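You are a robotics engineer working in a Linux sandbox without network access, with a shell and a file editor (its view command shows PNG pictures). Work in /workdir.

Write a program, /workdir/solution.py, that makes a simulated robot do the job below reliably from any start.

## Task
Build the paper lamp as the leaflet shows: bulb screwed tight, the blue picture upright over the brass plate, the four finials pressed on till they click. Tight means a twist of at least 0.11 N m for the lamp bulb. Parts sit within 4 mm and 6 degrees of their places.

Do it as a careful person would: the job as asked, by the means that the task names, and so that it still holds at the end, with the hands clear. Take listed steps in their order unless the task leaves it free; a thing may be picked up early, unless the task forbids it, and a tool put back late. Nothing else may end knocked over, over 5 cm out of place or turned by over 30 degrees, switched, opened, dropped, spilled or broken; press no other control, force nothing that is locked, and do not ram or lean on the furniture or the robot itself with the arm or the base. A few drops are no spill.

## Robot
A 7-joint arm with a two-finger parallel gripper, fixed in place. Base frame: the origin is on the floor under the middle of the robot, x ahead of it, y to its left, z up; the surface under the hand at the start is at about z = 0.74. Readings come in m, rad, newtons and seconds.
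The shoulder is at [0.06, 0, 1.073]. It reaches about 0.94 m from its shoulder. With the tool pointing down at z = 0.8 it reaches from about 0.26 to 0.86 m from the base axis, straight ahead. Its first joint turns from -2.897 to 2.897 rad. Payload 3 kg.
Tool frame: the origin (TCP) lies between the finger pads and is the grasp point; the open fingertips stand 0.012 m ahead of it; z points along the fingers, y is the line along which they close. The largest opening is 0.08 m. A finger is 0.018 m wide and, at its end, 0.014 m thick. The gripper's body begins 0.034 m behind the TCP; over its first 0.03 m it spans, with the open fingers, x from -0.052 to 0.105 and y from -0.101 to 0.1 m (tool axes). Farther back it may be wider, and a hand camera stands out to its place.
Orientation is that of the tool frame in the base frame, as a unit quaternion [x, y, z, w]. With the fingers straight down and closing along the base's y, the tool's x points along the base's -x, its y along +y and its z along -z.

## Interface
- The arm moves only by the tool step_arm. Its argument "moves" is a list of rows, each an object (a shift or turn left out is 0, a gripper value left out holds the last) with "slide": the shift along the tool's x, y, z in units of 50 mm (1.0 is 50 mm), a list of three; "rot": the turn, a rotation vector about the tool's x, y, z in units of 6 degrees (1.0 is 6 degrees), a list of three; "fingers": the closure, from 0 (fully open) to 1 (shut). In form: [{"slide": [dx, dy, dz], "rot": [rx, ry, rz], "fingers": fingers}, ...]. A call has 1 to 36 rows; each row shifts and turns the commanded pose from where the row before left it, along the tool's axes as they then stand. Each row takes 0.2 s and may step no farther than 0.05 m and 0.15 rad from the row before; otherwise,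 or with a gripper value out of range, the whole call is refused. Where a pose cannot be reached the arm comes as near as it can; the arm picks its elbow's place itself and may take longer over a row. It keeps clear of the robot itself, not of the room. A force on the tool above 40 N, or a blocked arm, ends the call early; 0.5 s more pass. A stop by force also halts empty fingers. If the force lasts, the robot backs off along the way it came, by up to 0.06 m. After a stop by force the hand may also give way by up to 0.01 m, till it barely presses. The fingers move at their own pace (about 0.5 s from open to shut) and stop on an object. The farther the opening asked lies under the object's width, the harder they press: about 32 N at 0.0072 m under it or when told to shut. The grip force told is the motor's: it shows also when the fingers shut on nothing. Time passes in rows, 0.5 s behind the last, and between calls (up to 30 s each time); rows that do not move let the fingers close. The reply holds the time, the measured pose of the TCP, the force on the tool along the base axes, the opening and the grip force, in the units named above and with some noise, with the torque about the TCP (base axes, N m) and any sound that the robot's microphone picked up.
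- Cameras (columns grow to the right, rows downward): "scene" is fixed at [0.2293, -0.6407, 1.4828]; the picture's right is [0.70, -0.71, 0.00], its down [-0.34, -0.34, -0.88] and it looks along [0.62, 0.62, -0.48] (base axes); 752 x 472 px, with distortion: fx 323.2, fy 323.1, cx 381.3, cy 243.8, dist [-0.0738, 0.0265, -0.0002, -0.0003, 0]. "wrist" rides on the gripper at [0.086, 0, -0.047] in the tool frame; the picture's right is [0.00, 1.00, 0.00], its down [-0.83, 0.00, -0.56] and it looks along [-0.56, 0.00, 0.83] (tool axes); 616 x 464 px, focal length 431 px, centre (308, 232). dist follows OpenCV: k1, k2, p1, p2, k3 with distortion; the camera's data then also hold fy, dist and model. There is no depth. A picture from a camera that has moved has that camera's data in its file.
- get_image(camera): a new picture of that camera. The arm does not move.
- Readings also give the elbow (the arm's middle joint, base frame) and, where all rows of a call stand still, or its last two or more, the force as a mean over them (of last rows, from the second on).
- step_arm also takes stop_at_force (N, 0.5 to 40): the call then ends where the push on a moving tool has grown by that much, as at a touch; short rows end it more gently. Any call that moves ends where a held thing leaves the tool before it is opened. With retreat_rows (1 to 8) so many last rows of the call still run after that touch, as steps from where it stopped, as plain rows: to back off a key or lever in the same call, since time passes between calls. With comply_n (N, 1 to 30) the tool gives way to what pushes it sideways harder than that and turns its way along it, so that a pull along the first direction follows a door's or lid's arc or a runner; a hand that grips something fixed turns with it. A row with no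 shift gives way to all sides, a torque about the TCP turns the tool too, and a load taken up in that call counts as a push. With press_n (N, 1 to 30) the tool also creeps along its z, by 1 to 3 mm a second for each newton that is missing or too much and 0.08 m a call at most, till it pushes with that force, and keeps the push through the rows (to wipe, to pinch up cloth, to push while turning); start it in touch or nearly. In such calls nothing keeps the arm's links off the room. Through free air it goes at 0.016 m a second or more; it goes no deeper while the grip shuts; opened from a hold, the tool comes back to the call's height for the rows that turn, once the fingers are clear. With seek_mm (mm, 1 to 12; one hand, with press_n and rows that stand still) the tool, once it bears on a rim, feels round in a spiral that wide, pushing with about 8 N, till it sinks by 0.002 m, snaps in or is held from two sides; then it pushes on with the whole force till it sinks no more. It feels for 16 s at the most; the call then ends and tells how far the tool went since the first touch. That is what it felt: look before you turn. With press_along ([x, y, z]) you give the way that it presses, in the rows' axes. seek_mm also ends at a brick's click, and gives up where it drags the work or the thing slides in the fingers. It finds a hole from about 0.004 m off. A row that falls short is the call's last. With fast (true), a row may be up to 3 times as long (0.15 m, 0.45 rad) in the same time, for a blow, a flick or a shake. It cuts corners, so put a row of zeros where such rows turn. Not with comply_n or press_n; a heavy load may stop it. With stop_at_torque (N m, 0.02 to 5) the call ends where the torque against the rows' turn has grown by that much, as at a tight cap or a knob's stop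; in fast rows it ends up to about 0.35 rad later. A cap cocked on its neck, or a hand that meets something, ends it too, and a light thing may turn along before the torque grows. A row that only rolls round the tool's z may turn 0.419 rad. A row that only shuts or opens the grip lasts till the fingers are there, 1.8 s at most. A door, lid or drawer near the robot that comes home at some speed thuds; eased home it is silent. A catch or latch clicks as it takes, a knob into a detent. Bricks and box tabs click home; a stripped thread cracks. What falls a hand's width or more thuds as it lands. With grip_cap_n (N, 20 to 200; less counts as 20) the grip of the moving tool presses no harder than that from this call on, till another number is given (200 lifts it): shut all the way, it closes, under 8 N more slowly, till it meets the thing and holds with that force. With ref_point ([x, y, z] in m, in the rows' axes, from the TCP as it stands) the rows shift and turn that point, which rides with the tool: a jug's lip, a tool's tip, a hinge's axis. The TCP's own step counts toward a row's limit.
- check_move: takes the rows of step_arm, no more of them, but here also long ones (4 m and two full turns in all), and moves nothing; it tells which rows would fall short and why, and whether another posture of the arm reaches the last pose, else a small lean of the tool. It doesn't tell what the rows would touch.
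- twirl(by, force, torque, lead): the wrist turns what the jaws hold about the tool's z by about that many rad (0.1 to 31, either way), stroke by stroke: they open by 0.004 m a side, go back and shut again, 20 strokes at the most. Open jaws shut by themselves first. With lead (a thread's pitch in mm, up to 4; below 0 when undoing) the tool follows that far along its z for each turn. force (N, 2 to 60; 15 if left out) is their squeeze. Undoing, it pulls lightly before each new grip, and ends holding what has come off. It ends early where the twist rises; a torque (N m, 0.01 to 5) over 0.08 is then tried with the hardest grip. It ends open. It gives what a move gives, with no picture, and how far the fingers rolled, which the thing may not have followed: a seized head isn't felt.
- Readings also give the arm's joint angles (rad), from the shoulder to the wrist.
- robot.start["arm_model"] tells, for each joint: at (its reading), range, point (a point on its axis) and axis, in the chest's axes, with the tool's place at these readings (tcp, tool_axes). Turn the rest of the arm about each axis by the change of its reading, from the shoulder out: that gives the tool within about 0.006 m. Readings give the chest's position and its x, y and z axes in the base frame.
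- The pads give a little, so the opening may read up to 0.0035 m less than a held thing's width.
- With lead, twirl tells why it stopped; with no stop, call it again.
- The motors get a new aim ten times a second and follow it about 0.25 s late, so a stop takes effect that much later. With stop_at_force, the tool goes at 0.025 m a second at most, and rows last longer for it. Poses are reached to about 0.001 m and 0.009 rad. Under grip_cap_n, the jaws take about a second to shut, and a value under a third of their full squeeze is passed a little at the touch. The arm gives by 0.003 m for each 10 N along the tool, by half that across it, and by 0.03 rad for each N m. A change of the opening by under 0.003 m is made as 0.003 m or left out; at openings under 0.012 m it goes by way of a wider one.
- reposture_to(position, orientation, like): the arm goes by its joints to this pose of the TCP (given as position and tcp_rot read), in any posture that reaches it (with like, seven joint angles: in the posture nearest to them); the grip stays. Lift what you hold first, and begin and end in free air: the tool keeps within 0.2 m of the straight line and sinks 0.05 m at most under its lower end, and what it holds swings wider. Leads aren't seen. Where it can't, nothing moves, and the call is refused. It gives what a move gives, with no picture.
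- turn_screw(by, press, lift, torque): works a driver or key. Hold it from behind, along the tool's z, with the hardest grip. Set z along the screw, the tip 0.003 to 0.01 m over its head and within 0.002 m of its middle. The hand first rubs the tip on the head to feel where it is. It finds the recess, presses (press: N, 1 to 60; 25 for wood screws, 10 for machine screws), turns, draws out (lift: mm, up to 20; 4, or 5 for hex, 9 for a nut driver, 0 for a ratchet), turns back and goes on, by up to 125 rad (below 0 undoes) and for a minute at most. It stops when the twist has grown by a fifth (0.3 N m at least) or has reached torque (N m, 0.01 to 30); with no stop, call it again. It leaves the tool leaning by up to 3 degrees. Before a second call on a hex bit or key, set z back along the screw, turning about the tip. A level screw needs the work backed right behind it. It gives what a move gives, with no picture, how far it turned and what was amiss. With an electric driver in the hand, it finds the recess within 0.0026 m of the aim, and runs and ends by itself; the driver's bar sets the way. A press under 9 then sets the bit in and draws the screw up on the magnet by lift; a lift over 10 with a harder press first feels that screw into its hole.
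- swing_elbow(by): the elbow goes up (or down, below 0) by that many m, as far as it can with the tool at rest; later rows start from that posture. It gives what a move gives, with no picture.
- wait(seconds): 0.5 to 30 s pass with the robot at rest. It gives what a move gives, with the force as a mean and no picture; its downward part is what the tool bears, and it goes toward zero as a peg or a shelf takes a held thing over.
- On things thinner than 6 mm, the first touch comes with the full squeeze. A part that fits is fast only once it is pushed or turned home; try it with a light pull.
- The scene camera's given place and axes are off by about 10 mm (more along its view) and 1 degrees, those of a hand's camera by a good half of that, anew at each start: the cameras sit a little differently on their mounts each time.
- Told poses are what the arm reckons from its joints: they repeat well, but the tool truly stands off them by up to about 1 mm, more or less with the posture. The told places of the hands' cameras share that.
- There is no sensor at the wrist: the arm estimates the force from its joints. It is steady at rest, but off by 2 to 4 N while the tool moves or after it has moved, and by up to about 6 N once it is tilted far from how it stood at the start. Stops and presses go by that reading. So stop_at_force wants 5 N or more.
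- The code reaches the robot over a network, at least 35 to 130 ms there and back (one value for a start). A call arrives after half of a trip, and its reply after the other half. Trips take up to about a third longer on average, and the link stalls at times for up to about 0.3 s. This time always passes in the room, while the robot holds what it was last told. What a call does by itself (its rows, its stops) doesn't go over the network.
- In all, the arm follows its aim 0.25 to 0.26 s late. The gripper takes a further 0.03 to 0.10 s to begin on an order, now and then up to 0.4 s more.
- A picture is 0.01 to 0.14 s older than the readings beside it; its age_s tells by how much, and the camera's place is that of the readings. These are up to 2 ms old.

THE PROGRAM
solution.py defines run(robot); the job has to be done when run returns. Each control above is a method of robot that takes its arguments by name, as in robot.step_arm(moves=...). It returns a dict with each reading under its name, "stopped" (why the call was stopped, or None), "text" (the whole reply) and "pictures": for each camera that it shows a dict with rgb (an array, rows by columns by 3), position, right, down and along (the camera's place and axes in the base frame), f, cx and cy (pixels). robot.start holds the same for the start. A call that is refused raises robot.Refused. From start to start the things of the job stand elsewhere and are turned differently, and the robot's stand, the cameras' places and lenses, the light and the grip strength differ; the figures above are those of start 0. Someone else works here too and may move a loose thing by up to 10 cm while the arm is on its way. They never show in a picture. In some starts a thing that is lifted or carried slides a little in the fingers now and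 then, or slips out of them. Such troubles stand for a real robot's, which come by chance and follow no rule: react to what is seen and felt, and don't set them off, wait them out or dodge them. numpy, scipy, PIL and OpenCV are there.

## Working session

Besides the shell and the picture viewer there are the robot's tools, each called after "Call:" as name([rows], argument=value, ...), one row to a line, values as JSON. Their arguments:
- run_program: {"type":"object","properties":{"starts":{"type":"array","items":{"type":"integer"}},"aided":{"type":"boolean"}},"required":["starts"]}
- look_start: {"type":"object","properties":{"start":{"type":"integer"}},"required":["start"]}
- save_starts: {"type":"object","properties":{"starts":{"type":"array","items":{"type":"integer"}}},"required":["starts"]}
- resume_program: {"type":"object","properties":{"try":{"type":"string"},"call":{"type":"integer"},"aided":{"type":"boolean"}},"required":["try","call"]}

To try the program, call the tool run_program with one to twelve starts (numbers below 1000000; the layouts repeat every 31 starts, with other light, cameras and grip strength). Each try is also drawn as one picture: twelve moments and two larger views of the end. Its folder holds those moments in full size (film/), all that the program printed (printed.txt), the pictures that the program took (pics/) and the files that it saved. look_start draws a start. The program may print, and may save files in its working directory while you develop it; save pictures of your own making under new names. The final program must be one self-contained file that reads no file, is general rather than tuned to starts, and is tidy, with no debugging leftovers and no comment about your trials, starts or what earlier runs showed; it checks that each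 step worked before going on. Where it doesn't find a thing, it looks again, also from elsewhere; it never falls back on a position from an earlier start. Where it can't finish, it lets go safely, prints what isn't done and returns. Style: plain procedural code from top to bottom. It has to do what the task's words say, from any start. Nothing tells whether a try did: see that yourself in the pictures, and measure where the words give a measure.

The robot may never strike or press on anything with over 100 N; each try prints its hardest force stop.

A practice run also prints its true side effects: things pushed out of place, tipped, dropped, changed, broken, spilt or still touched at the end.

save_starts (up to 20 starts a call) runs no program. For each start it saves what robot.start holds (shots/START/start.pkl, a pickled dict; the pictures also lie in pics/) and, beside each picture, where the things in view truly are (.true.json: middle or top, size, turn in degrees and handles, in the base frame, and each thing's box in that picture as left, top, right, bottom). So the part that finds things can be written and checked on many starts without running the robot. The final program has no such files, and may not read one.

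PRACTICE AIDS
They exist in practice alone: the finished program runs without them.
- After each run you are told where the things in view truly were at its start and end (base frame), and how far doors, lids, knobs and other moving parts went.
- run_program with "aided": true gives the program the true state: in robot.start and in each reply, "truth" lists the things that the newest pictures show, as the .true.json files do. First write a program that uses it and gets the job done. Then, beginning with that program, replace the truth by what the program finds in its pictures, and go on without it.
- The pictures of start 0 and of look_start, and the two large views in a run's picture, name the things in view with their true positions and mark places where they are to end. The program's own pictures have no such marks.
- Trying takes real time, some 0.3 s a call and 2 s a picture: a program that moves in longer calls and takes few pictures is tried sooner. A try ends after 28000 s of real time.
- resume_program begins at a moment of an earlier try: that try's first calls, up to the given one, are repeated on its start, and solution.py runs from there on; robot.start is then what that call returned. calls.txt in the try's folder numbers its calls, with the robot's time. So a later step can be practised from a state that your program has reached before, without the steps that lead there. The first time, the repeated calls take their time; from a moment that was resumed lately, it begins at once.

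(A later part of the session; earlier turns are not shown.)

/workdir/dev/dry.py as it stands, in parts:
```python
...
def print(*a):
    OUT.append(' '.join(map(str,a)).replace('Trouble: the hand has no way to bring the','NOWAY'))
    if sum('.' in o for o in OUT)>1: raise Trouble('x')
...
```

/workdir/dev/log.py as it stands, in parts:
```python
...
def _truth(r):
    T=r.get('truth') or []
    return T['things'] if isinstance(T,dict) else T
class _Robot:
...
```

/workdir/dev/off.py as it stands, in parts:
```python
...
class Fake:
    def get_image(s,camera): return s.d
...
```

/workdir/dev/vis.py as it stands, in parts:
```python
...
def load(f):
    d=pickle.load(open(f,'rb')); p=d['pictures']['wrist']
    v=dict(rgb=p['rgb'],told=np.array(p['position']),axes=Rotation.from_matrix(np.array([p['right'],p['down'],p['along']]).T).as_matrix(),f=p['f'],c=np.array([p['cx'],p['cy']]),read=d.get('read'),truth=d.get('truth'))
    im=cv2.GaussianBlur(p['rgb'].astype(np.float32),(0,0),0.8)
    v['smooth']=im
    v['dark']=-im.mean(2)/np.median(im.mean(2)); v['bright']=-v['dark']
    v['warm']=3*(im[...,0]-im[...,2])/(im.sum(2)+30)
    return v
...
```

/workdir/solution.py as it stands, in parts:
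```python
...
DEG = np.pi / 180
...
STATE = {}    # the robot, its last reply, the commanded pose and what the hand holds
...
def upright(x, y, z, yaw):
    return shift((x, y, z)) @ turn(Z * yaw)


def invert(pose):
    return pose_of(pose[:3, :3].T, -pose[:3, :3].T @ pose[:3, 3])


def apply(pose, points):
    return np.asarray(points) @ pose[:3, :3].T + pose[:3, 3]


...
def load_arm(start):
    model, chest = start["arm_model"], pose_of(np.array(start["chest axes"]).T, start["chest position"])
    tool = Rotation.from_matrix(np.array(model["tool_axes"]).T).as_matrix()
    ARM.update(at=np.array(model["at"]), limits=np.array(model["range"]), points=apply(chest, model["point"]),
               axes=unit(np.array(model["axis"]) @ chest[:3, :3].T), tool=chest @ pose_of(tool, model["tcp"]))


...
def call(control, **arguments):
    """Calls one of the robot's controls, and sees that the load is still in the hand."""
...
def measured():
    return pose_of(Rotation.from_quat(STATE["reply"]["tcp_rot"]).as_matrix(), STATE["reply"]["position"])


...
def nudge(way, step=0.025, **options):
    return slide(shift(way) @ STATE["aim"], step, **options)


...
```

Call:
run_program(starts=[570,571,572,573,574,575,576,577,578,579,580,581])

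```text
start 570: the program ran to its end; ended at 876 s after 483 calls; force stops 0; side effects: none; picture: runs/065_start570/film.png
truly, at the start (base frame, m): paper lamp base middle [0.568, 0.064, 0.767], turned 24.0 degrees; lamp post middle [0.65, 0.415, 0.847], turned 0.0 degrees; lamp post middle [0.65, 0.365, 0.847], turned -90.0 degrees; lamp post middle [0.65, 0.315, 0.847], turned 90.0 degrees; lamp post middle [0.65, 0.265, 0.847], turned 180.0 degrees; white lattice panel middle [0.663, -0.22, 0.825], turned -90.0 degrees; white lattice panel middle [0.613, -0.22, 0.825], turned -90.0 degrees; white lattice panel middle [0.567, -0.22, 0.825], turned -90.0 degrees; blue picture panel middle [0.513, -0.22, 0.825], turned -90.0 degrees; lamp top frame middle [0.538, 0.384, 0.769], turned -94.0 degrees; lamp bulb middle [0.672, -0.079, 0.755], turned 121.0 degrees; brass finial middle [0.427, 0.102, 0.749], turned 68.0 degrees; brass finial middle [0.608, -0.089, 0.749], turned -10.0 degrees; brass finial middle [0.423, 0.039, 0.749], turned -122.0 degrees; brass finial middle [0.418, -0.222, 0.749], turned -130.0 degrees
truly, at the end (base frame, m): paper lamp base middle [0.568, 0.064, 0.767], turned 24.0 degrees; lamp post middle [0.489, 0.094, 0.857], turned -67.0 degrees; lamp post middle [0.599, 0.143, 0.858], turned -155.0 degrees; lamp post middle [0.538, -0.015, 0.858], turned 24.0 degrees; lamp post middle [0.647, 0.034, 0.857], turned 115.0 degrees; white lattice panel middle [0.623, 0.089, 0.853], turned 114.0 degrees; white lattice panel middle [0.544, 0.118, 0.853], turned -156.0 degrees; white lattice panel middle [0.513, 0.039, 0.853], turned -65.0 degrees; blue picture panel middle [0.593, 0.009, 0.853], turned 24.0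 degrees; lamp top frame middle [0.568, 0.064, 0.963], turned -156.0 degrees; lamp bulb middle [0.568, 0.064, 0.807], turned 90.0 degrees; brass finial middle [0.538, -0.015, 0.962], turned -106.0 degrees; brass finial middle [0.647, 0.034, 0.962], turned -100.0 degrees; brass finial middle [0.598, 0.143, 0.962], turned 121.0 degrees; brass finial middle [0.489, 0.094, 0.962], turned 115.0 degrees
The lamp is built.

start 571: the program ran to its end; ended at 925 s after 496 calls; force stops 0; side effects: none; picture: runs/065_start571/film.png
truly, at the start (base frame, m): paper lamp base middle [0.728, 0.012, 0.767], turned 81.0 degrees; lamp post middle [0.75, 0.365, 0.847], turned 0.0 degrees; lamp post middle [0.75, 0.315, 0.847], turned -90.0 degrees; lamp post middle [0.75, 0.265, 0.847], turned 90.0 degrees; lamp post middle [0.75, 0.215, 0.847], turned 180.0 degrees; white lattice panel middle [0.763, -0.27, 0.825], turned -90.0 degrees; white lattice panel middle [0.713, -0.27, 0.825], turned -90.0 degrees; white lattice panel middle [0.667, -0.27, 0.825], turned -90.0 degrees; blue picture panel middle [0.613, -0.27, 0.825], turned -90.0 degrees; lamp top frame middle [0.596, 0.26, 0.769], turned -152.0 degrees; lamp bulb middle [0.568, -0.335, 0.755], turned -2.0 degrees; brass finial middle [0.783, 0.161, 0.749], turned -81.0 degrees; brass finial middle [0.526, 0.067, 0.749], turned -121.0 degrees; brass finial middle [0.58, -0.154, 0.749], turned 74.0 degrees; brass finial middle [0.491, 0.125, 0.749], turned -162.0 degrees
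truly, at the end (base frame, m): paper lamp base middle [0.728, 0.011, 0.767], turned 79.0 degrees; lamp post middle [0.657, -0.036, 0.857], turned -11.0 degrees; lamp post middle [0.682, 0.081, 0.858], turned -102.0 degrees; lamp post middle [0.775, -0.06, 0.858], turned 79.0 degrees; lamp post middle [0.799, 0.058, 0.857], turned 168.0 degrees; white lattice panel middle [0.741, 0.069, 0.853], turned 168.0 degrees; white lattice panel middle [0.669, 0.023, 0.853], turned -102.0 degrees; white lattice panel middle [0.716, -0.048, 0.853], turned -11.0 degrees; blue picture panel middle [0.787, -0.002, 0.853], turned 78.0 degrees; lamp top frame middle [0.728, 0.011, 0.963], turned -102.0 degrees; lamp bulb middle [0.728, 0.011, 0.807], turned 104.0 degrees; brass finial middle [0.657, -0.036, 0.962], turned -168.0 degrees; brass finial middle [0.799, 0.058, 0.962], turned -54.0 degrees; brass finial middle [0.682, 0.081, 0.962], turned 70.0 degrees; brass finial middle [0.775, -0.06, 0.962], turned -101.0 degrees
The lamp is built.

start 572: the program ran to its end; ended at 1019 s after 557 calls; force stops 0; side effects: none; picture: runs/065_start572/film.png
truly, at the start (base frame, m): paper lamp base middle [0.658, 0.252, 0.767], turned -98.0 degrees; lamp post middle [0.7, 0.565, 0.847], turned 0.0 degrees; lamp post middle [0.7, 0.515, 0.847], turned -90.0 degrees; lamp post middle [0.7, 0.465, 0.847], turned 90.0 degrees; lamp post middle [0.7, 0.415, 0.847], turned 180.0 degrees; white lattice panel middle [0.713, -0.07, 0.825], turned -90.0 degrees; white lattice panel middle [0.663, -0.07, 0.825], turned -90.0 degrees; white lattice panel middle [0.617, -0.07, 0.825], turned -90.0 degrees; blue picture panel middle [0.563, -0.07, 0.825],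 turned -90.0 degrees; lamp top frame middle [0.511, 0.582, 0.769], turned -170.0 degrees; lamp bulb middle [0.456, 0.234, 0.755], turned 156.0 degrees; brass finial middle [0.582, 0.393, 0.749], turned 136.0 degrees; brass finial middle [0.653, 0.597, 0.749], turned 19.0 degrees; brass finial middle [0.646, 0.408, 0.749], turned 101.0 degrees; brass finial middle [0.706, 0.123, 0.749], turned -112.0 degrees
truly, at the end (base frame, m): paper lamp base middle [0.657, 0.252, 0.767], turned -99.0 degrees; lamp post middle [0.588, 0.202, 0.857], turned -9.0 degrees; lamp post middle [0.606, 0.32, 0.858], turned -99.0 degrees; lamp post middle [0.706, 0.183, 0.858], turned 81.0 degrees; lamp post middle [0.725, 0.302, 0.857], turned 172.0 degrees; white lattice panel middle [0.716, 0.242, 0.853], turned 81.0 degrees; white lattice panel middle [0.666, 0.311, 0.853], turned 171.0 degrees; white lattice panel middle [0.647, 0.192, 0.853], turned -9.0 degrees; blue picture panel middle [0.598, 0.261, 0.853], turned -98.0 degrees; lamp top frame middle [0.656, 0.251, 0.963], turned 81.0 degrees; lamp bulb middle [0.657, 0.252, 0.807], turned 126.0 degrees; brass finial middle [0.588, 0.202, 0.962], turned -131.0 degrees; brass finial middle [0.706, 0.183, 0.962], turned -109.0 degrees; brass finial middle [0.606, 0.32, 0.962], turned -161.0 degrees; brass finial middle [0.725, 0.302, 0.962], turned -28.0 degrees
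Trouble: the fingers did not get hold of the finial.
The lamp is built.

start 573: the program ran to its end; ended at 898 s after 491 calls; force stops 0; side effects: none; picture: runs/065_start573/film.png
truly, at the start (base frame, m): paper lamp base middle [0.65, 0.153, 0.767], turned 4.0 degrees; lamp post middle [0.7, 0.515, 0.847], turned 0.0 degrees; lamp post middle [0.7, 0.465, 0.847], turned -90.0 degrees; lamp post middle [0.7, 0.415, 0.847], turned 90.0 degrees; lamp post middle [0.7, 0.365, 0.847], turned 180.0 degrees; white lattice panel middle [0.713, -0.12, 0.825], turned -90.0 degrees; white lattice panel middle [0.663, -0.12, 0.825], turned -90.0 degrees; white lattice panel middle [0.617, -0.12, 0.825], turned -90.0 degrees; blue picture panel middle [0.563, -0.12, 0.825], turned -90.0 degrees; lamp top frame middle [0.565, 0.459, 0.769], turned -77.0 degrees; lamp bulb middle [0.777, -0.027, 0.755], turned -107.0 degrees; brass finial middle [0.576, -0.029, 0.749], turned -157.0 degrees; brass finial middle [0.774, 0.333, 0.749], turned 172.0 degrees; brass finial middle [0.505, 0.163, 0.749], turned -30.0 degrees; brass finial middle [0.498, 0.095, 0.749], turned -119.0 degrees
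truly, at the end (base frame, m): paper lamp base middle [0.651, 0.154, 0.767], turned 3.0 degrees; lamp post middle [0.594, 0.091, 0.857], turned 3.0 degrees; lamp post middle [0.588, 0.211, 0.858], turned -85.0 degrees; lamp post middle [0.714, 0.097, 0.858], turned 94.0 degrees; lamp post middle [0.708, 0.217, 0.857], turned -176.0 degrees; white lattice panel middle [0.711, 0.157, 0.853], turned 93.0 degrees; white lattice panel middle [0.647, 0.214, 0.853], turned -177.0 degrees; white lattice panel middle [0.591, 0.15, 0.853], turned -87.0 degrees; blue picture panel middle [0.655, 0.095, 0.853], turned 3.0 degrees; lamp top frame middle [0.651, 0.154, 0.963], turned -177.0 degrees; brass finial middle [0.588, 0.211, 0.962], turned 150.0 degrees; brass finial middle [0.708, 0.217, 0.962], turned -113.0 degrees; brass finial middle [0.594, 0.091, 0.962], turned -110.0 degrees; brass finial middle [0.714, 0.097, 0.962], turned -87.0 degrees
Trouble: the post has slid down to its peg.
The lamp is built.

start 574: the program ran to its end; ended at 1781 s after 1185 calls; force stops 0; side effects: none; picture: runs/065_start574/film.png
truly, at the start (base frame, m): paper lamp base middle [0.559, 0.125, 0.767], turned -2.0 degrees; lamp post middle [0.7, 0.465, 0.847], turned 0.0 degrees; lamp post middle [0.7, 0.415, 0.847], turned -90.0 degrees; lamp post middle [0.7, 0.365, 0.847], turned 90.0 degrees; lamp post middle [0.7, 0.315, 0.847], turned 180.0 degrees; white lattice panel middle [0.713, -0.17, 0.825], turned -90.0 degrees; white lattice panel middle [0.663, -0.17, 0.825], turned -90.0 degrees; white lattice panel middle [0.617, -0.17, 0.825], turned -90.0 degrees; blue picture panel middle [0.563, -0.17, 0.825], turned -90.0 degrees; lamp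 top frame middle [0.55, 0.42, 0.769], turned -152.0 degrees; lamp bulb middle [0.424, 0.015, 0.755], turned 46.0 degrees; brass finial middle [0.698, 0.235, 0.749], turned -164.0 degrees; brass finial middle [0.67, -0.037, 0.749], turned -99.0 degrees; brass finial middle [0.438, 0.164, 0.749], turned -54.0 degrees; brass finial middle [0.687, 0.163, 0.749], turned 150.0 degrees
truly, at the end (base frame, m): paper lamp base middle [0.558, 0.124, 0.767], turned -3.0 degrees; white lattice panel middle [0.561, 0.183, 0.853], turned 177.0 degrees; lamp top frame middle [0.558, 0.124, 0.963], turned 177.0 degrees; brass finial middle [0.562, 0.372, 0.749], turned 85.0 degrees; brass finial middle [0.495, 0.067, 0.962], turned -64.0 degrees; paper lamp leaflet middle [0.91, 0.115, 0.873], turned -85.0 degrees
Trouble: the finial slipped out of the fingers.
Trouble: the finial is not where it should be.
Trouble: the finial does not go into its seat.
Trouble: the finial has shifted in the fingers.
Trouble: the finial is not where it should be.
Trouble: the finial does not go into its seat.
Trouble: the finial is not where it should be.
Trouble: the finial does not go into its seat.
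Not done: the finial 1 is not in place; the finial 3 is not in place.

start 575: the program ran to its end; ended at 1149 s after 618 calls; force stops 0; side effects: none; picture: runs/065_start575/film.png
truly, at the start (base frame, m): paper lamp base middle [0.77, 0.195, 0.767], turned 102.0 degrees; lamp post middle [0.75, 0.515, 0.847], turned 0.0 degrees; lamp post middle [0.75, 0.465, 0.847], turned -90.0 degrees; lamp post middle [0.75, 0.415, 0.847], turned 90.0 degrees; lamp post middle [0.75, 0.365, 0.847], turned 180.0 degrees; white lattice panel middle [0.763, -0.12, 0.825], turned -90.0 degrees; white lattice panel middle [0.713, -0.12, 0.825], turned -90.0 degrees; white lattice panel middle [0.667, -0.12, 0.825], turned -90.0 degrees; blue picture panel middle [0.613, -0.12, 0.825], turned -90.0 degrees; lamp top frame middle [0.613, 0.454, 0.769], turned 62.0 degrees; lamp bulb middle [0.891, -0.158, 0.755], turned -16.0 degrees; brass finial middle [0.478, 0.401, 0.749], turned -48.0 degrees; brass finial middle [0.759, 0.02, 0.749], turned 152.0 degrees; brass finial middle [0.731, -0.029, 0.749], turned 47.0 degrees; brass finial middle [0.644, 0.046, 0.749], turned -4.0 degrees
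truly, at the end (base frame, m): paper lamp base middle [0.705, 0.186, 0.767], turned 101.0 degrees; lamp post middle [0.658, 0.115, 0.857], turned 11.0 degrees; lamp post middle [0.635, 0.232, 0.858], turned -79.0 degrees; lamp post middle [0.776, 0.138, 0.858], turned 101.0 degrees; lamp post middle [0.752, 0.256, 0.857], turned -168.0 degrees; white lattice panel middle [0.694, 0.244, 0.853], turned -169.0 degrees; white lattice panel middle [0.716, 0.127, 0.853], turned 11.0 degrees; white lattice panel middle [0.647, 0.174, 0.853], turned -79.0 degrees; blue picture panel middle [0.764, 0.197, 0.853], turned 101.0 degrees; lamp top frame middle [0.706, 0.186, 0.963], turned 101.0 degrees; lamp bulb middle [0.705, 0.186, 0.807], turned 178.0 degrees; brass finial middle [0.752, 0.256, 0.962], turned -36.0 degrees; brass finial middle [0.776, 0.139, 0.962], turned -108.0 degrees; brass finial middle [0.658, 0.115, 0.962], turned -92.0 degrees; brass finial middle [0.635, 0.232, 0.962], turned 105.0 degrees
Trouble: the bulb has moved.
Trouble: the finial is not where it should be.
The lamp is built.

start 576: the program ran to its end; ended at 898 s after 473 calls; force stops 0; side effects: none; picture: runs/065_start576/film.png
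truly, at the start (base frame, m): paper lamp base middle [0.532, 0.285, 0.767], turned 166.0 degrees; lamp post middle [0.7, 0.515, 0.847], turned 0.0 degrees; lamp post middle [0.7, 0.465, 0.847], turned -90.0 degrees; lamp post middle [0.7, 0.415, 0.847], turned 90.0 degrees; lamp post middle [0.7, 0.365, 0.847], turned 180.0 degrees; white lattice panel middle [0.713, -0.12, 0.825], turned -90.0 degrees; white lattice panel middle [0.663, -0.12, 0.825], turned -90.0 degrees; white lattice panel middle [0.617, -0.12, 0.825], turned -90.0 degrees; blue picture panel middle [0.563, -0.12, 0.825], turned -90.0 degrees; lamp top frame middle [0.498, 0.554, 0.769], turned 143.0 degrees; lamp bulb middle [0.62, 0.141, 0.755], turned 157.0 degrees; brass finial middle [0.505, -0.058, 0.749], turned 168.0 degrees; brass finial middle [0.65, 0.449, 0.749], turned 157.0 degrees; brass finial middle [0.533, 0.106, 0.749], turned 45.0 degrees; brass finial middle [0.702, 0.303, 0.749], turned -10.0 degrees
truly, at the end (base frame, m): paper lamp base middle [0.523, 0.249, 0.767], turned 174.0 degrees; lamp post middle [0.457, 0.195, 0.857], turned -5.0 degrees; lamp post middle [0.47, 0.315, 0.857], turned -96.0 degrees; lamp post middle [0.577, 0.183, 0.858], turned 84.0 degrees; lamp post middle [0.59, 0.302, 0.857], turned 174.0 degrees; white lattice panel middle [0.583, 0.242, 0.853], turned 83.0 degrees; white lattice panel middle [0.517, 0.189, 0.853], turned -6.0 degrees; white lattice panel middle [0.464, 0.256, 0.853], turned -96.0 degrees; blue picture panel middle [0.529, 0.308, 0.853], turned 173.0 degrees; lamp top frame middle [0.523, 0.248, 0.963], turned 174.0 degrees; brass finial middle [0.576, 0.183, 0.962], turned -77.0 degrees; brass finial middle [0.59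, 0.302, 0.962], turned 106.0 degrees; brass finial middle [0.47, 0.315, 0.962], turned 161.0 degrees; brass finial middle [0.457, 0.195, 0.962], turned -61.0 degrees
The lamp is built.

start 577: the program ran to its end; ended at 935 s after 501 calls; force stops 0; side effects: none; picture: runs/065_start577/film.png
truly, at the start (base frame, m): paper lamp base middle [0.755, 0.107, 0.767], turned -90.0 degrees; lamp post middle [0.7, 0.465, 0.847], turned 0.0 degrees; lamp post middle [0.7, 0.415, 0.847], turned -90.0 degrees; lamp post middle [0.7, 0.365, 0.847], turned 90.0 degrees; lamp post middle [0.7, 0.315, 0.847], turned 180.0 degrees; white lattice panel middle [0.713, -0.17, 0.825], turned -90.0 degrees; white lattice panel middle [0.663, -0.17, 0.825], turned -90.0 degrees; white lattice panel middle [0.617, -0.17, 0.825], turned -90.0 degrees; blue picture panel middle [0.563, -0.17, 0.825], turned -90.0 degrees; lamp top frame middle [0.539, 0.514, 0.769], turned 95.0 degrees; lamp bulb middle [0.584, 0.05, 0.755], turned -103.0 degrees; brass finial middle [0.549, 0.273, 0.749], turned 122.0 degrees; brass finial middle [0.564, -0.037, 0.749], turned 166.0 degrees; brass finial middle [0.432, 0.166, 0.749], turned 144.0 degrees; brass finial middle [0.604, 0.142, 0.749], turned -140.0 degrees
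truly, at the end (base frame, m): paper lamp base middle [0.716, 0.104, 0.767], turned -91.0 degrees; lamp post middle [0.655, 0.045, 0.857], turned -1.0 degrees; lamp post middle [0.658, 0.165, 0.858], turned -91.0 degrees; lamp post middle [0.775, 0.042, 0.858], turned 88.0 degrees; lamp post middle [0.778, 0.162, 0.857], turned 179.0 degrees; white lattice panel middle [0.776, 0.101, 0.853], turned 88.0 degrees; white lattice panel middle [0.719, 0.163, 0.853], turned 178.0 degrees; white lattice panel middle [0.714, 0.044, 0.853], turned -2.0 degrees; blue picture panel middle [0.656, 0.105, 0.853], turned -92.0 degrees; lamp top frame middle [0.716, 0.104, 0.963], turned 89.0 degrees; brass finial middle [0.774, 0.042, 0.962], turned -102.0 degrees; brass finial middle [0.655, 0.045, 0.962], turned -109.0 degrees; brass finial middle [0.658, 0.165, 0.962], turned 97.0 degrees; brass finial middle [0.778, 0.162, 0.962], turned -25.0 degrees
Trouble: the fingers did not get hold of the finial.
The lamp is built.

start 578: the program ran to its end; ended at 941 s after 503 calls; force stops 0; side effects: none; picture: runs/065_start578/film.png
truly, at the start (base frame, m): paper lamp base middle [0.714, 0.198, 0.767], turned -92.0 degrees; lamp post middle [0.75, 0.465, 0.847], turned 0.0 degrees; lamp post middle [0.75, 0.415, 0.847], turned -90.0 degrees; lamp post middle [0.75, 0.365, 0.847], turned 90.0 degrees; lamp post middle [0.75, 0.315, 0.847], turned 180.0 degrees; white lattice panel middle [0.763, -0.17, 0.825], turned -90.0 degrees; white lattice panel middle [0.713, -0.17, 0.825], turned -90.0 degrees; white lattice panel middle [0.667, -0.17, 0.825], turned -90.0 degrees; blue picture panel middle [0.613, -0.17, 0.825], turned -90.0 degrees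; lamp top frame middle [0.629, 0.498, 0.769], turned 174.0 degrees; lamp bulb middle [0.485, -0.019, 0.755], turned -24.0 degrees; brass finial middle [0.537, 0.224, 0.749], turned 173.0 degrees; brass finial middle [0.595, 0.219, 0.749], turned -51.0 degrees; brass finial middle [0.663, -0.004, 0.749], turned -79.0 degrees; brass finial middle [0.509, 0.288, 0.749], turned -76.0 degrees
truly, at the end (base frame, m): paper lamp base middle [0.706, 0.172, 0.767], turned -84.0 degrees; lamp post middle [0.652, 0.106, 0.857], turned 6.0 degrees; lamp post middle [0.64, 0.226, 0.857], turned -84.0 degrees; lamp post middle [0.772, 0.119, 0.857], turned 96.0 degrees; lamp post middle [0.76, 0.238, 0.857], turned -174.0 degrees; white lattice panel middle [0.766, 0.179, 0.853], turned 95.0 degrees; white lattice panel middle [0.7, 0.232, 0.853], turned -174.0 degrees; white lattice panel middle [0.713, 0.113, 0.853], turned 6.0 degrees; blue picture panel middle [0.646, 0.166, 0.853], turned -84.0 degrees; lamp top frame middle [0.706, 0.172, 0.963], turned 96.0 degrees; lamp bulb middle [0.706, 0.172, 0.807], turned 122.0 degrees; brass finial middle [0.772, 0.119, 0.962], turned -86.0 degrees; brass finial middle [0.64, 0.226, 0.962], turned 88.0 degrees; brass finial middle [0.76, 0.238, 0.962], turned -36.0 degrees; brass finial middle [0.652, 0.106, 0.962], turned -103.0 degrees
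The lamp is built.

start 579: the program ran to its end; ended at 1031 s after 558 calls; force stops 0; side effects: none; picture: runs/065_start579/film.png
truly, at the start (base frame, m): paper lamp base middle [0.83, -0.027, 0.767], turned -102.0 degrees; lamp post middle [0.8, 0.415, 0.847], turned 0.0 degrees; lamp post middle [0.8, 0.365, 0.847], turned -90.0 degrees; lamp post middle [0.8, 0.315, 0.847], turned 90.0 degrees; lamp post middle [0.8, 0.265, 0.847], turned 180.0 degrees; white lattice panel middle [0.813, -0.22, 0.825], turned -90.0 degrees; white lattice panel middle [0.763, -0.22, 0.825], turned -90.0 degrees; white lattice panel middle [0.717, -0.22, 0.825], turned -90.0 degrees; blue picture panel middle [0.663, -0.22, 0.825], turned -90.0 degrees; lamp top frame middle [0.629, 0.412, 0.769], turned 158.0 degrees; lamp bulb middle [0.926, -0.18, 0.755], turned -22.0 degrees; brass finial middle [0.851, 0.12, 0.749], turned 57.0 degrees; brass finial middle [0.761, 0.157, 0.749], turned -9.0 degrees; brass finial middle [0.567, 0.241, 0.749], turned -114.0 degrees; brass finial middle [0.598, -0.187, 0.749], turned -174.0 degrees
truly, at the end (base frame, m): paper lamp base middle [0.721, -0.029, 0.767], turned -95.0 degrees; lamp post middle [0.647, -0.081, 0.859], turned -5.0 degrees; lamp post middle [0.666, 0.036, 0.857], turned -92.0 degrees; lamp post middle [0.782, -0.095, 0.858], turned 85.0 degrees; lamp post middle [0.791, 0.025, 0.858], turned 175.0 degrees; white lattice panel middle [0.715, -0.088, 0.858], turned -6.0 degrees; white lattice panel middle [0.726, 0.03, 0.853], turned 174.0 degrees; white lattice panel middle [0.786, -0.035, 0.853], turned 86.0 degrees; blue picture panel middle [0.669, -0.025, 0.853], turned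 -86.0 degrees; lamp top frame middle [0.629, 0.412, 0.769], turned 158.0 degrees; lamp bulb middle [0.721, -0.029, 0.807], turned 63.0 degrees; brass finial middle [0.63, 0.271, 0.749], turned -134.0 degrees; brass finial middle [0.761, 0.157, 0.749], turned -9.0 degrees; brass finial middle [0.567, 0.241, 0.749], turned -114.0 degrees; brass finial middle [0.598, -0.187, 0.749], turned -174.0 degrees
Trouble: the bulb is not where it should be.
Trouble: the post has slid down to its peg.
Trouble: the panel is not fast in its seat.
Trouble: the next part is not to be seen, or not to be got at.
Trouble: the next part is not to be seen, or not to be got at.
Trouble: the next part is not to be seen, or not to be got at.
Trouble: the next part is not to be seen, or not to be got at.
Trouble: the next part is not to be seen, or not to be got at.
Not done: the panel 0 is not in place; the frame is not in place; the finial 0 is not in place; the finial 1 is not in place; the finial 2 is not in place; the finial 3 is not in place.

start 580: the program ran to its end; ended at 907 s after 510 calls; force stops 0; side effects: none; picture: runs/065_start580/film.png
truly, at the start (base frame, m): paper lamp base middle [0.763, 0.05, 0.767], turned -153.0 degrees; lamp post middle [0.8, 0.415, 0.847], turned 0.0 degrees; lamp post middle [0.8, 0.365, 0.847], turned -90.0 degrees; lamp post middle [0.8, 0.315, 0.847], turned 90.0 degrees; lamp post middle [0.8, 0.265, 0.847], turned 180.0 degrees; white lattice panel middle [0.813, -0.22, 0.825], turned -90.0 degrees; white lattice panel middle [0.763, -0.22, 0.825], turned -90.0 degrees; white lattice panel middle [0.717, -0.22, 0.825], turned -90.0 degrees; blue picture panel middle [0.663, -0.22, 0.825], turned -90.0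 degrees; lamp top frame middle [0.661, 0.422, 0.769], turned 1.0 degrees; lamp bulb middle [0.608, -0.009, 0.755], turned -37.0 degrees; brass finial middle [0.623, 0.133, 0.749], turned -89.0 degrees; brass finial middle [0.639, 0.307, 0.749], turned 74.0 degrees; brass finial middle [0.585, 0.183, 0.749], turned 59.0 degrees; brass finial middle [0.715, 0.243, 0.749], turned -132.0 degrees
truly, at the end (base frame, m): paper lamp base middle [0.724, 0.052, 0.767], turned -153.0 degrees; lamp post middle [0.644, 0.078, 0.857], turned -63.0 degrees; lamp post middle [0.698, -0.029, 0.857], turned 26.0 degrees; lamp post middle [0.751, 0.132, 0.857], turned -152.0 degrees; lamp post middle [0.804, 0.024, 0.857], turned 117.0 degrees; white lattice panel middle [0.671, 0.025, 0.853], turned -64.0 degrees; white lattice panel middle [0.778, 0.078, 0.853], turned 116.0 degrees; white lattice panel middle [0.75, -0.002, 0.853], turned 26.0 degrees; blue picture panel middle [0.698, 0.105, 0.853], turned -153.0 degrees; lamp top frame middle [0.723, 0.052, 0.963], turned 27.0 degrees; lamp bulb middle [0.724, 0.052, 0.807], turned 93.0 degrees; brass finial middle [0.644, 0.079, 0.962], turned 158.0 degrees; brass finial middle [0.697, -0.029, 0.962], turned -87.0 degrees; brass finial middle [0.804, 0.024, 0.962], turned -86.0 degrees; brass finial middle [0.751, 0.132, 0.962], turned 117.0 degrees
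The lamp is built.

start 581: the program ran to its end; ended at 1064 s after 591 calls; force stops 0; side effects: none; picture: runs/065_start581/film.png
truly, at the start (base frame, m): paper lamp base middle [0.733, 0.07, 0.767], turned -179.0 degrees; lamp post middle [0.8, 0.415, 0.847], turned 0.0 degrees; lamp post middle [0.8, 0.365, 0.847], turned -90.0 degrees; lamp post middle [0.8, 0.315, 0.847], turned 90.0 degrees; lamp post middle [0.8, 0.265, 0.847], turned 180.0 degrees; white lattice panel middle [0.813, -0.22, 0.825], turned -90.0 degrees; white lattice panel middle [0.763, -0.22, 0.825], turned -90.0 degrees; white lattice panel middle [0.717, -0.22, 0.825], turned -90.0 degrees; blue picture panel middle [0.663, -0.22, 0.825], turned -90.0 degrees; lamp top frame middle [0.608, 0.477, 0.769], turned 107.0 degrees; lamp bulb middle [0.62, -0.043, 0.755], turned 135.0 degrees; brass finial middle [0.761, 0.337, 0.749], turned 84.0 degrees; brass finial middle [0.673, 0.251, 0.749], turned 109.0 degrees; brass finial middle [0.708, 0.306, 0.749], turned -169.0 degrees; brass finial middle [0.538, 0.106, 0.749], turned -18.0 degrees
truly, at the end (base frame, m): paper lamp base middle [0.724, 0.072, 0.767], turned -180.0 degrees; lamp post middle [0.663, 0.011, 0.858], turned 0.0 degrees; lamp post middle [0.664, 0.132, 0.857], turned -89.0 degrees; lamp post middle [0.784, 0.012, 0.857], turned 90.0 degrees; lamp post middle [0.784, 0.132, 0.858], turned -180.0 degrees; white lattice panel middle [0.664, 0.071, 0.853], turned -90.0 degrees; white lattice panel middle [0.723, 0.011, 0.853], turned 0.0 degrees; white lattice panel middle [0.783, 0.071, 0.853], turned 90.0 degrees; blue picture panel middle [0.724, 0.131, 0.853], turned -180.0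 degrees; lamp top frame middle [0.724, 0.072, 0.963], turned 0.0 degrees; brass finial middle [0.768, 0.315, 0.749], turned -3.0 degrees; brass finial middle [0.784, 0.132, 0.962], turned 121.0 degrees; brass finial middle [0.784, 0.012, 0.962], turned -121.0 degrees; brass finial middle [0.663, 0.011, 0.962], turned -115.0 degrees
Trouble: the fingers did not get hold of the finial.
Trouble: the finial slipped out of the fingers.
Trouble: the hand has no way to bring the finial to its peg.
Trouble: the hand has no way to bring the finial to its peg.
Trouble: the hand has no way to bring the finial to its peg.
Trouble: the hand has no way to bring the finial to its peg.
Trouble: the hand has no way to bring the finial to its peg.
Not done: the finial 3 is not in place.
```

```bash
cd /workdir && cat > dev/mont.py <<'E'
import sys,glob,os
from PIL import Image, ImageDraw
d=glob.glob('/workdir/runs/'+sys.argv[1])[-1]; cols=int(sys.argv[2]); W=int(sys.argv[3]); H=W*464//616
calls=[l.split() for l in open(d+'/calls.txt') if 'get_image' in l]
pics=sorted((f for f in glob.glob(d+'/pics/*_wrist.png') if not f.endswith('/000_wrist.png')),key=lambda f:int(os.path.basename(f).split('_')[0]))
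M={int(c[0]):(c[1],f) for c,f in zip(calls,pics)}
if len(sys.argv)==4: print(' '.join('%d@%d'%(k,float(v[0])) for k,v in M.items())); sys.exit()
ids=[int(a) for a in sys.argv[4:]]
im=Image.new('RGB',(W*cols,H*((len(ids)+cols-1)//cols)))
for k,i in enumerate(ids):
    p=Image.open(M[i][1]).resize((W,H)); ImageDraw.Draw(p).text((4,4),'%d @%s'%(i,M[i][0]),fill=(255,255,0)); im.paste(p,(k%cols*W,k//cols*H))
im.save('/tmp/m1.png')
E
python3 dev/mont.py 065_start574 1 1 | tr ' ' '\n' | tail -n +38 | tr '\n' ' '; echo; echo; python3 dev/mont.py 065_start579 1 1 | tr ' ' '\n' | tail -n +30 | head -52 | tr '\n' ' '; echo; echo; python3 dev/mont.py 065_start581 1 1 | tr ' ' '\n' | tail -n +14 | head -70| tr '\n' ' '
```

```text
197@404 206@418 217@436 221@442 230@457 241@474 245@480 254@495 265@513 273@524 278@534 290@561 298@573 303@582 315@608 323@620 328@628 340@655 348@667 353@674 365@703 369@712 377@724 388@746 392@755 401@772 416@798 419@804 422@808 425@811 428@814 431@818 434@820 437@824 441@831 447@842 457@857 470@877 480@894 568@989 663@1105 666@1111 669@1114 672@1118 675@1121 678@1124 681@1127 684@1131 690@1141 699@1157 708@1175 711@1181 714@1185 717@1188 720@1191 723@1195 726@1198 729@1201 733@1209 737@1213 747@1230 835@1328 930@1445 933@1451 936@1454 939@1458 942@1461 945@1465 948@1469 951@1472 956@1486 969@1510 973@1514 976@1520 979@1525 982@1529 985@1532 988@1536 991@1540 994@1543 997@1549 1001@1556 1016@1579 1094@1668 1184@1778 

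129@255 134@269 147@291 153@302 163@316 174@333 178@338 187@439 195@450 206@469 210@475 219@490 230@508 234@513 243@527 254@546 258@551 266@560 277@582 280@586 283@589 286@593 289@596 292@599 295@603 298@609 301@614 305@619 314@634 325@652 333@663 338@673 350@700 358@712 363@721 375@747 383@758 388@766 402@800 410@812 415@818 428@845 431@849 434@855 437@859 440@865 443@868 446@872 449@876 452@879 455@881 458@885 

43@95 46@100 51@112 65@131 71@142 83@162 88@172 102@192 113@209 117@215 126@309 134@319 145@337 149@343 158@356 169@374 173@380 182@393 185@398 197@421 201@426 210@441 221@459 229@470 234@480 246@507 254@520 259@527 271@557 279@569 284@576 302@611 310@623 315@632 327@658 331@663 339@676 350@694 355@702 363@715 366@718 369@722 372@726 375@729 378@732 381@736 384@743 388@750 398@767 414@794 424@809 441@839 451@857 472@893 481@909 484@912 487@916 490@919 493@922 496@925 499@929 502@937 505@944 508@953 511@957 514@960 517@964 520@967 523@970 526@974 
```

```bash
cd /workdir && python3 dev/mont.py 065_start574 5 330 392 401 416 441 447 457 470 480 568 663 684 690 699 708 733 737 747 835 956 969 973 1001 1016 1094 1184
```

```text
(no output)
```

View /tmp/m1.png

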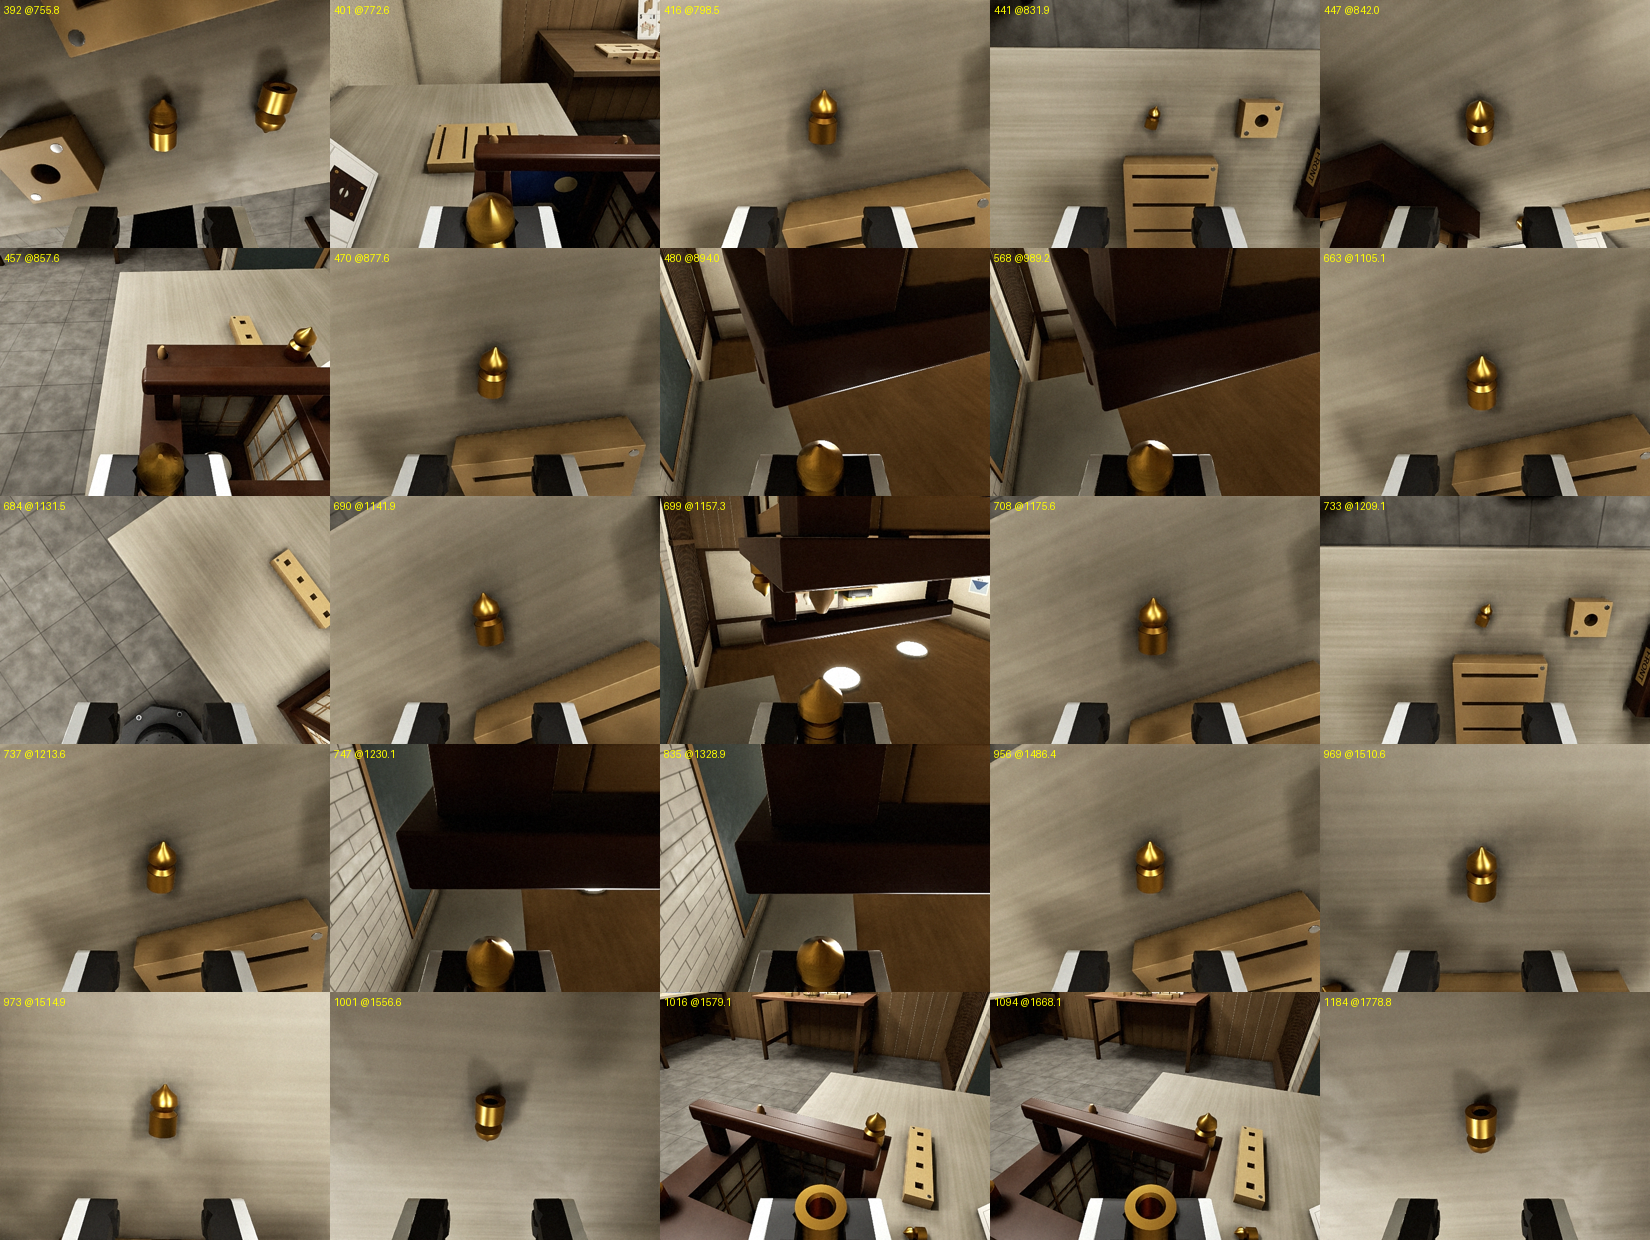

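```bash
cd /workdir && python3 dev/mont.py 065_start579 4 400 333 338 350 358 363 375 383 388 402 410 415 428 431 434 437 440 && cp /tmp/m1.png /tmp/m2.png && python3 dev/mont.py 065_start581 5 330 46 51 65 71 83 355 388 398 414 424 441 451 472 502 505; awk '$1>=375 && $1<=428' runs/065_start579/calls.txt | awk '{printf "%s:%s:%s ",$1,$2,substr($4,1,3)}'
```

```text
375:747.2:get 376:748.3:ste 377:751.6:rep 378:752.6:ste 379:754.8:ste 380:755.9:ste 381:757.5:ste 382:758.8:wai 383:758.9:get 384:761.8:ste 385:764.5:rep 386:765.5:ste 387:766.8:wai 388:766.9:get 389:768.6:ste 390:769.4:ste 391:770.2:ste 392:771.0:ste 393:776.2:ste 394:783.6:ste 395:786.4:ste 396:788.7:ste 397:791.4:ste 398:792.4:ste 399:793.8:ste 400:798.9:rep 401:800.2:wai 402:800.3:get 403:801.4:ste 404:804.8:rep 405:805.8:ste 406:808.0:ste 407:809.1:ste 408:810.7:ste 409:812.0:wai 410:812.1:get 411:814.8:ste 412:816.1:rep 413:817.1:ste 414:818.4:wai 415:818.5:get 416:820.2:ste 417:821.0:ste 418:821.9:ste 419:822.7:ste 420:827.9:ste 421:833.6:ste 422:835.1:ste 423:837.7:ste 424:839.5:ste 425:841.2:ste 426:844.0:rep 427:845.3:wai 428:845.5:get 
```

View /tmp/m2.png

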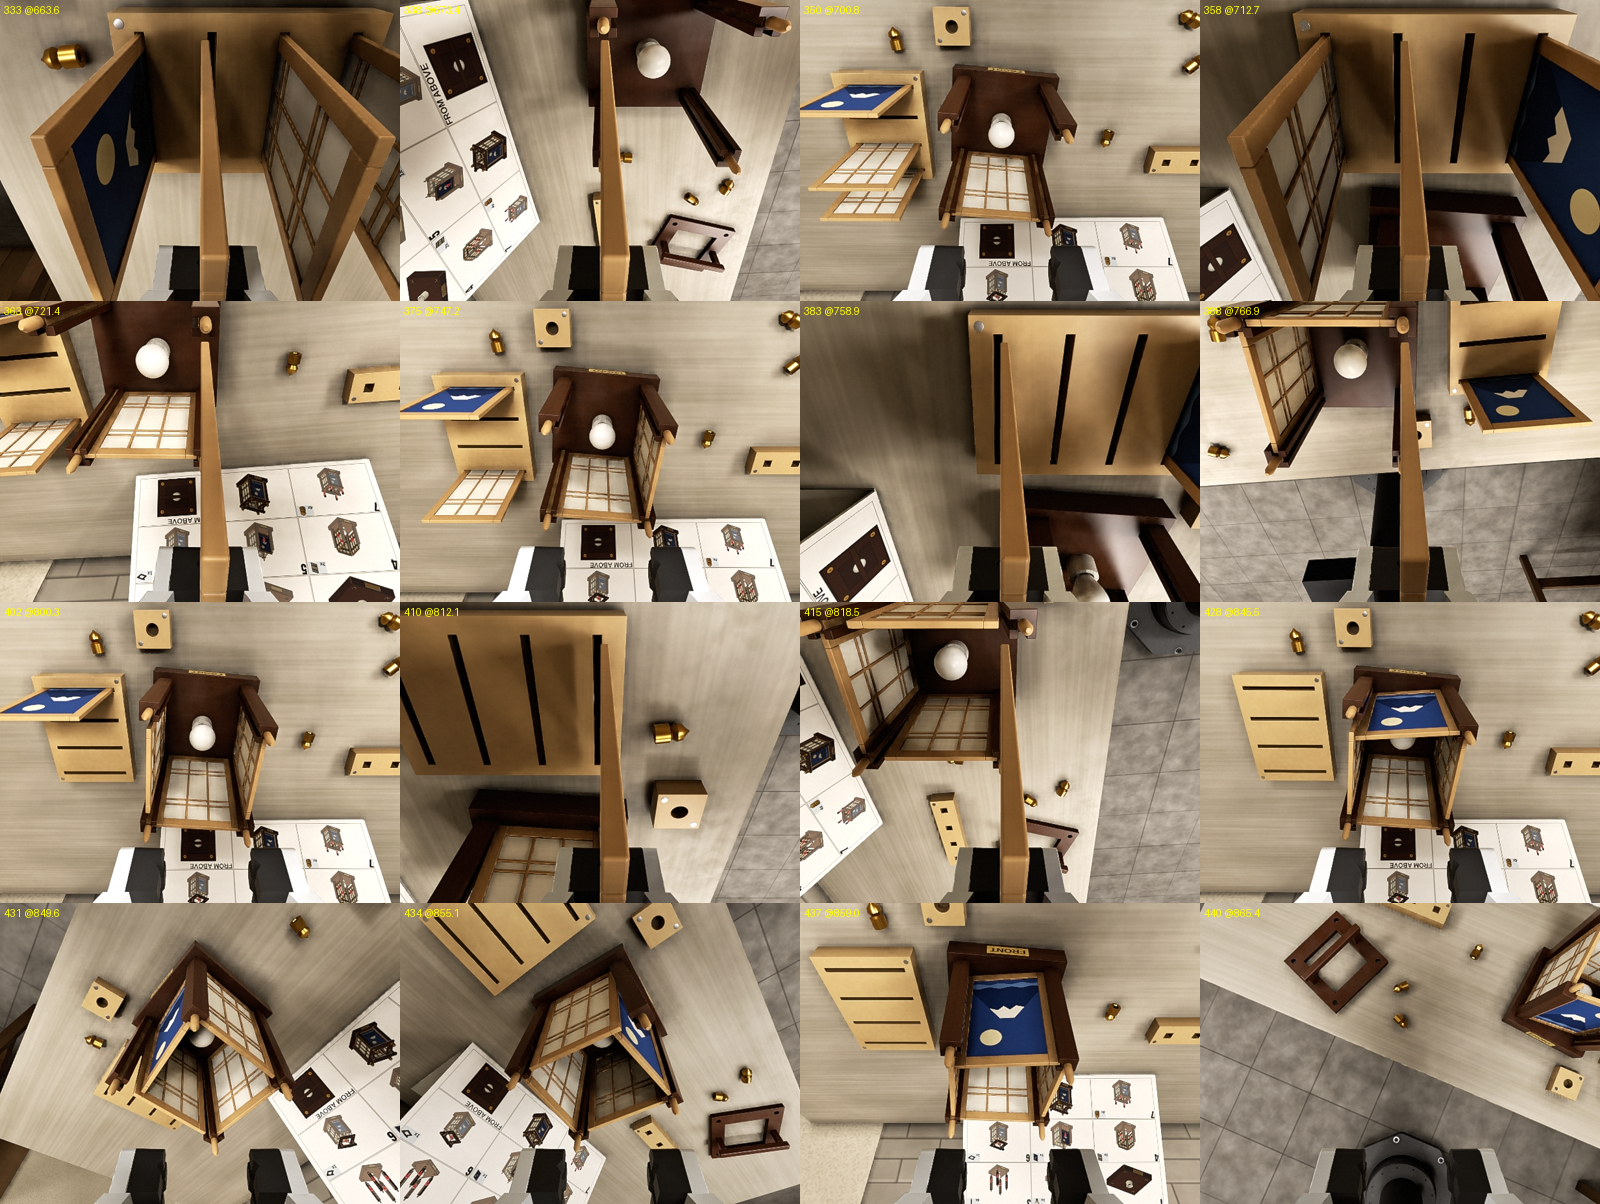

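View /tmp/m1.png

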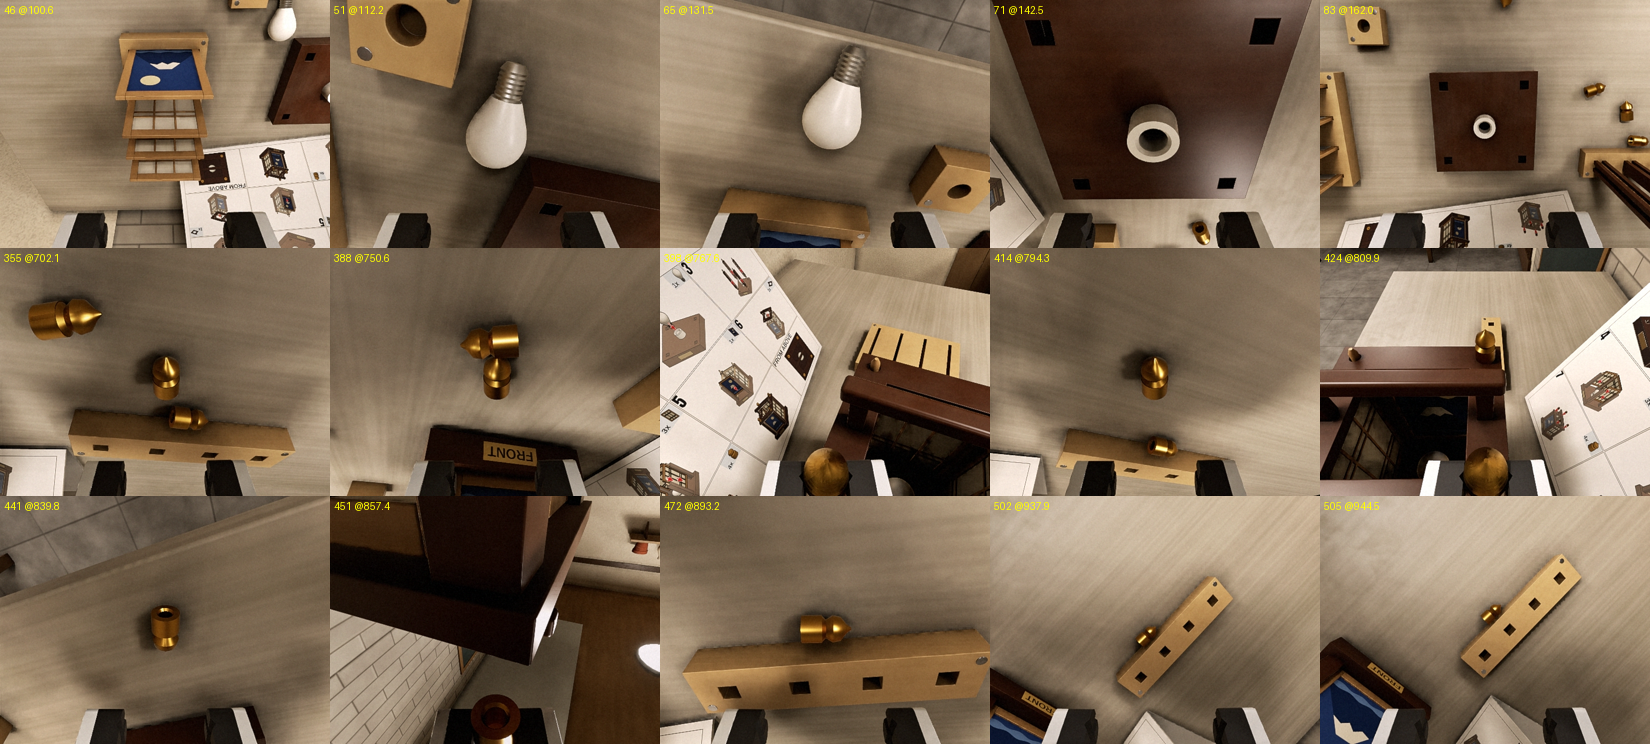

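```bash
cd /workdir && cat > dev/t579.py <<'E'

def show(tag):
    r=STATE['robot'].get_image(camera='wrist'); r2=STATE['robot'].get_image(camera='scene'); T={json.dumps(t['centre']):t for t in _truth(r)+_truth(r2)}.values()
    B=invert(upright(0.721,-0.029,0.773,-95*DEG)); out=[]
    for t in T:
        c=apply(B,t['centre'])*1000
        if t['name']=='paper lamp base' or (c[0]>40 and abs(c[:2]).max()<90 and t['name'][:5] in('white','lamp ')): out.append('%s %s y%.0f t%.0f'%(t['name'][-4:],c.round(1),t['yaw']+95,t['tilt']))
    m=B@measured(); builtins.print(tag,(m[:3,3]*1000).round(1),'F',np.round(STATE['reply']['contact_force'],1),'|',' | '.join(out))
def run(robot):
    s=pickle.load(open('/workdir/shots/565/start.pkl','rb')); R=_Robot(robot)
    STATE.update(robot=R,reply=s,load=None,clicks=0,tight=True,attempt=0); load_arm(s)
    call('wait',seconds=0.5); STATE['aim']=measured(); m=invert(upright(0.721,-0.029,0.773,-95*DEG))@measured(); builtins.print(m[:3,:3].round(4))
    show('start')
    for k,(d,st) in enumerate([(0.008,0.001),(0.006,0.001),(0.006,0.001),(0.006,0.001),(0.04,0.004),(0.04,0.004),(0.03,0.004),(0.02,0.004),(0.01,0.001),(0.01,0.001)]):
        ok=nudge(-Z*d,st,stop_at_force=6); show('down %s'%ok)
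        if not ok: break
E
cat src/*.py dev/log.py dev/t579.py > solution.py && python3 -m py_compile solution.py
```

```text
(no output)
```

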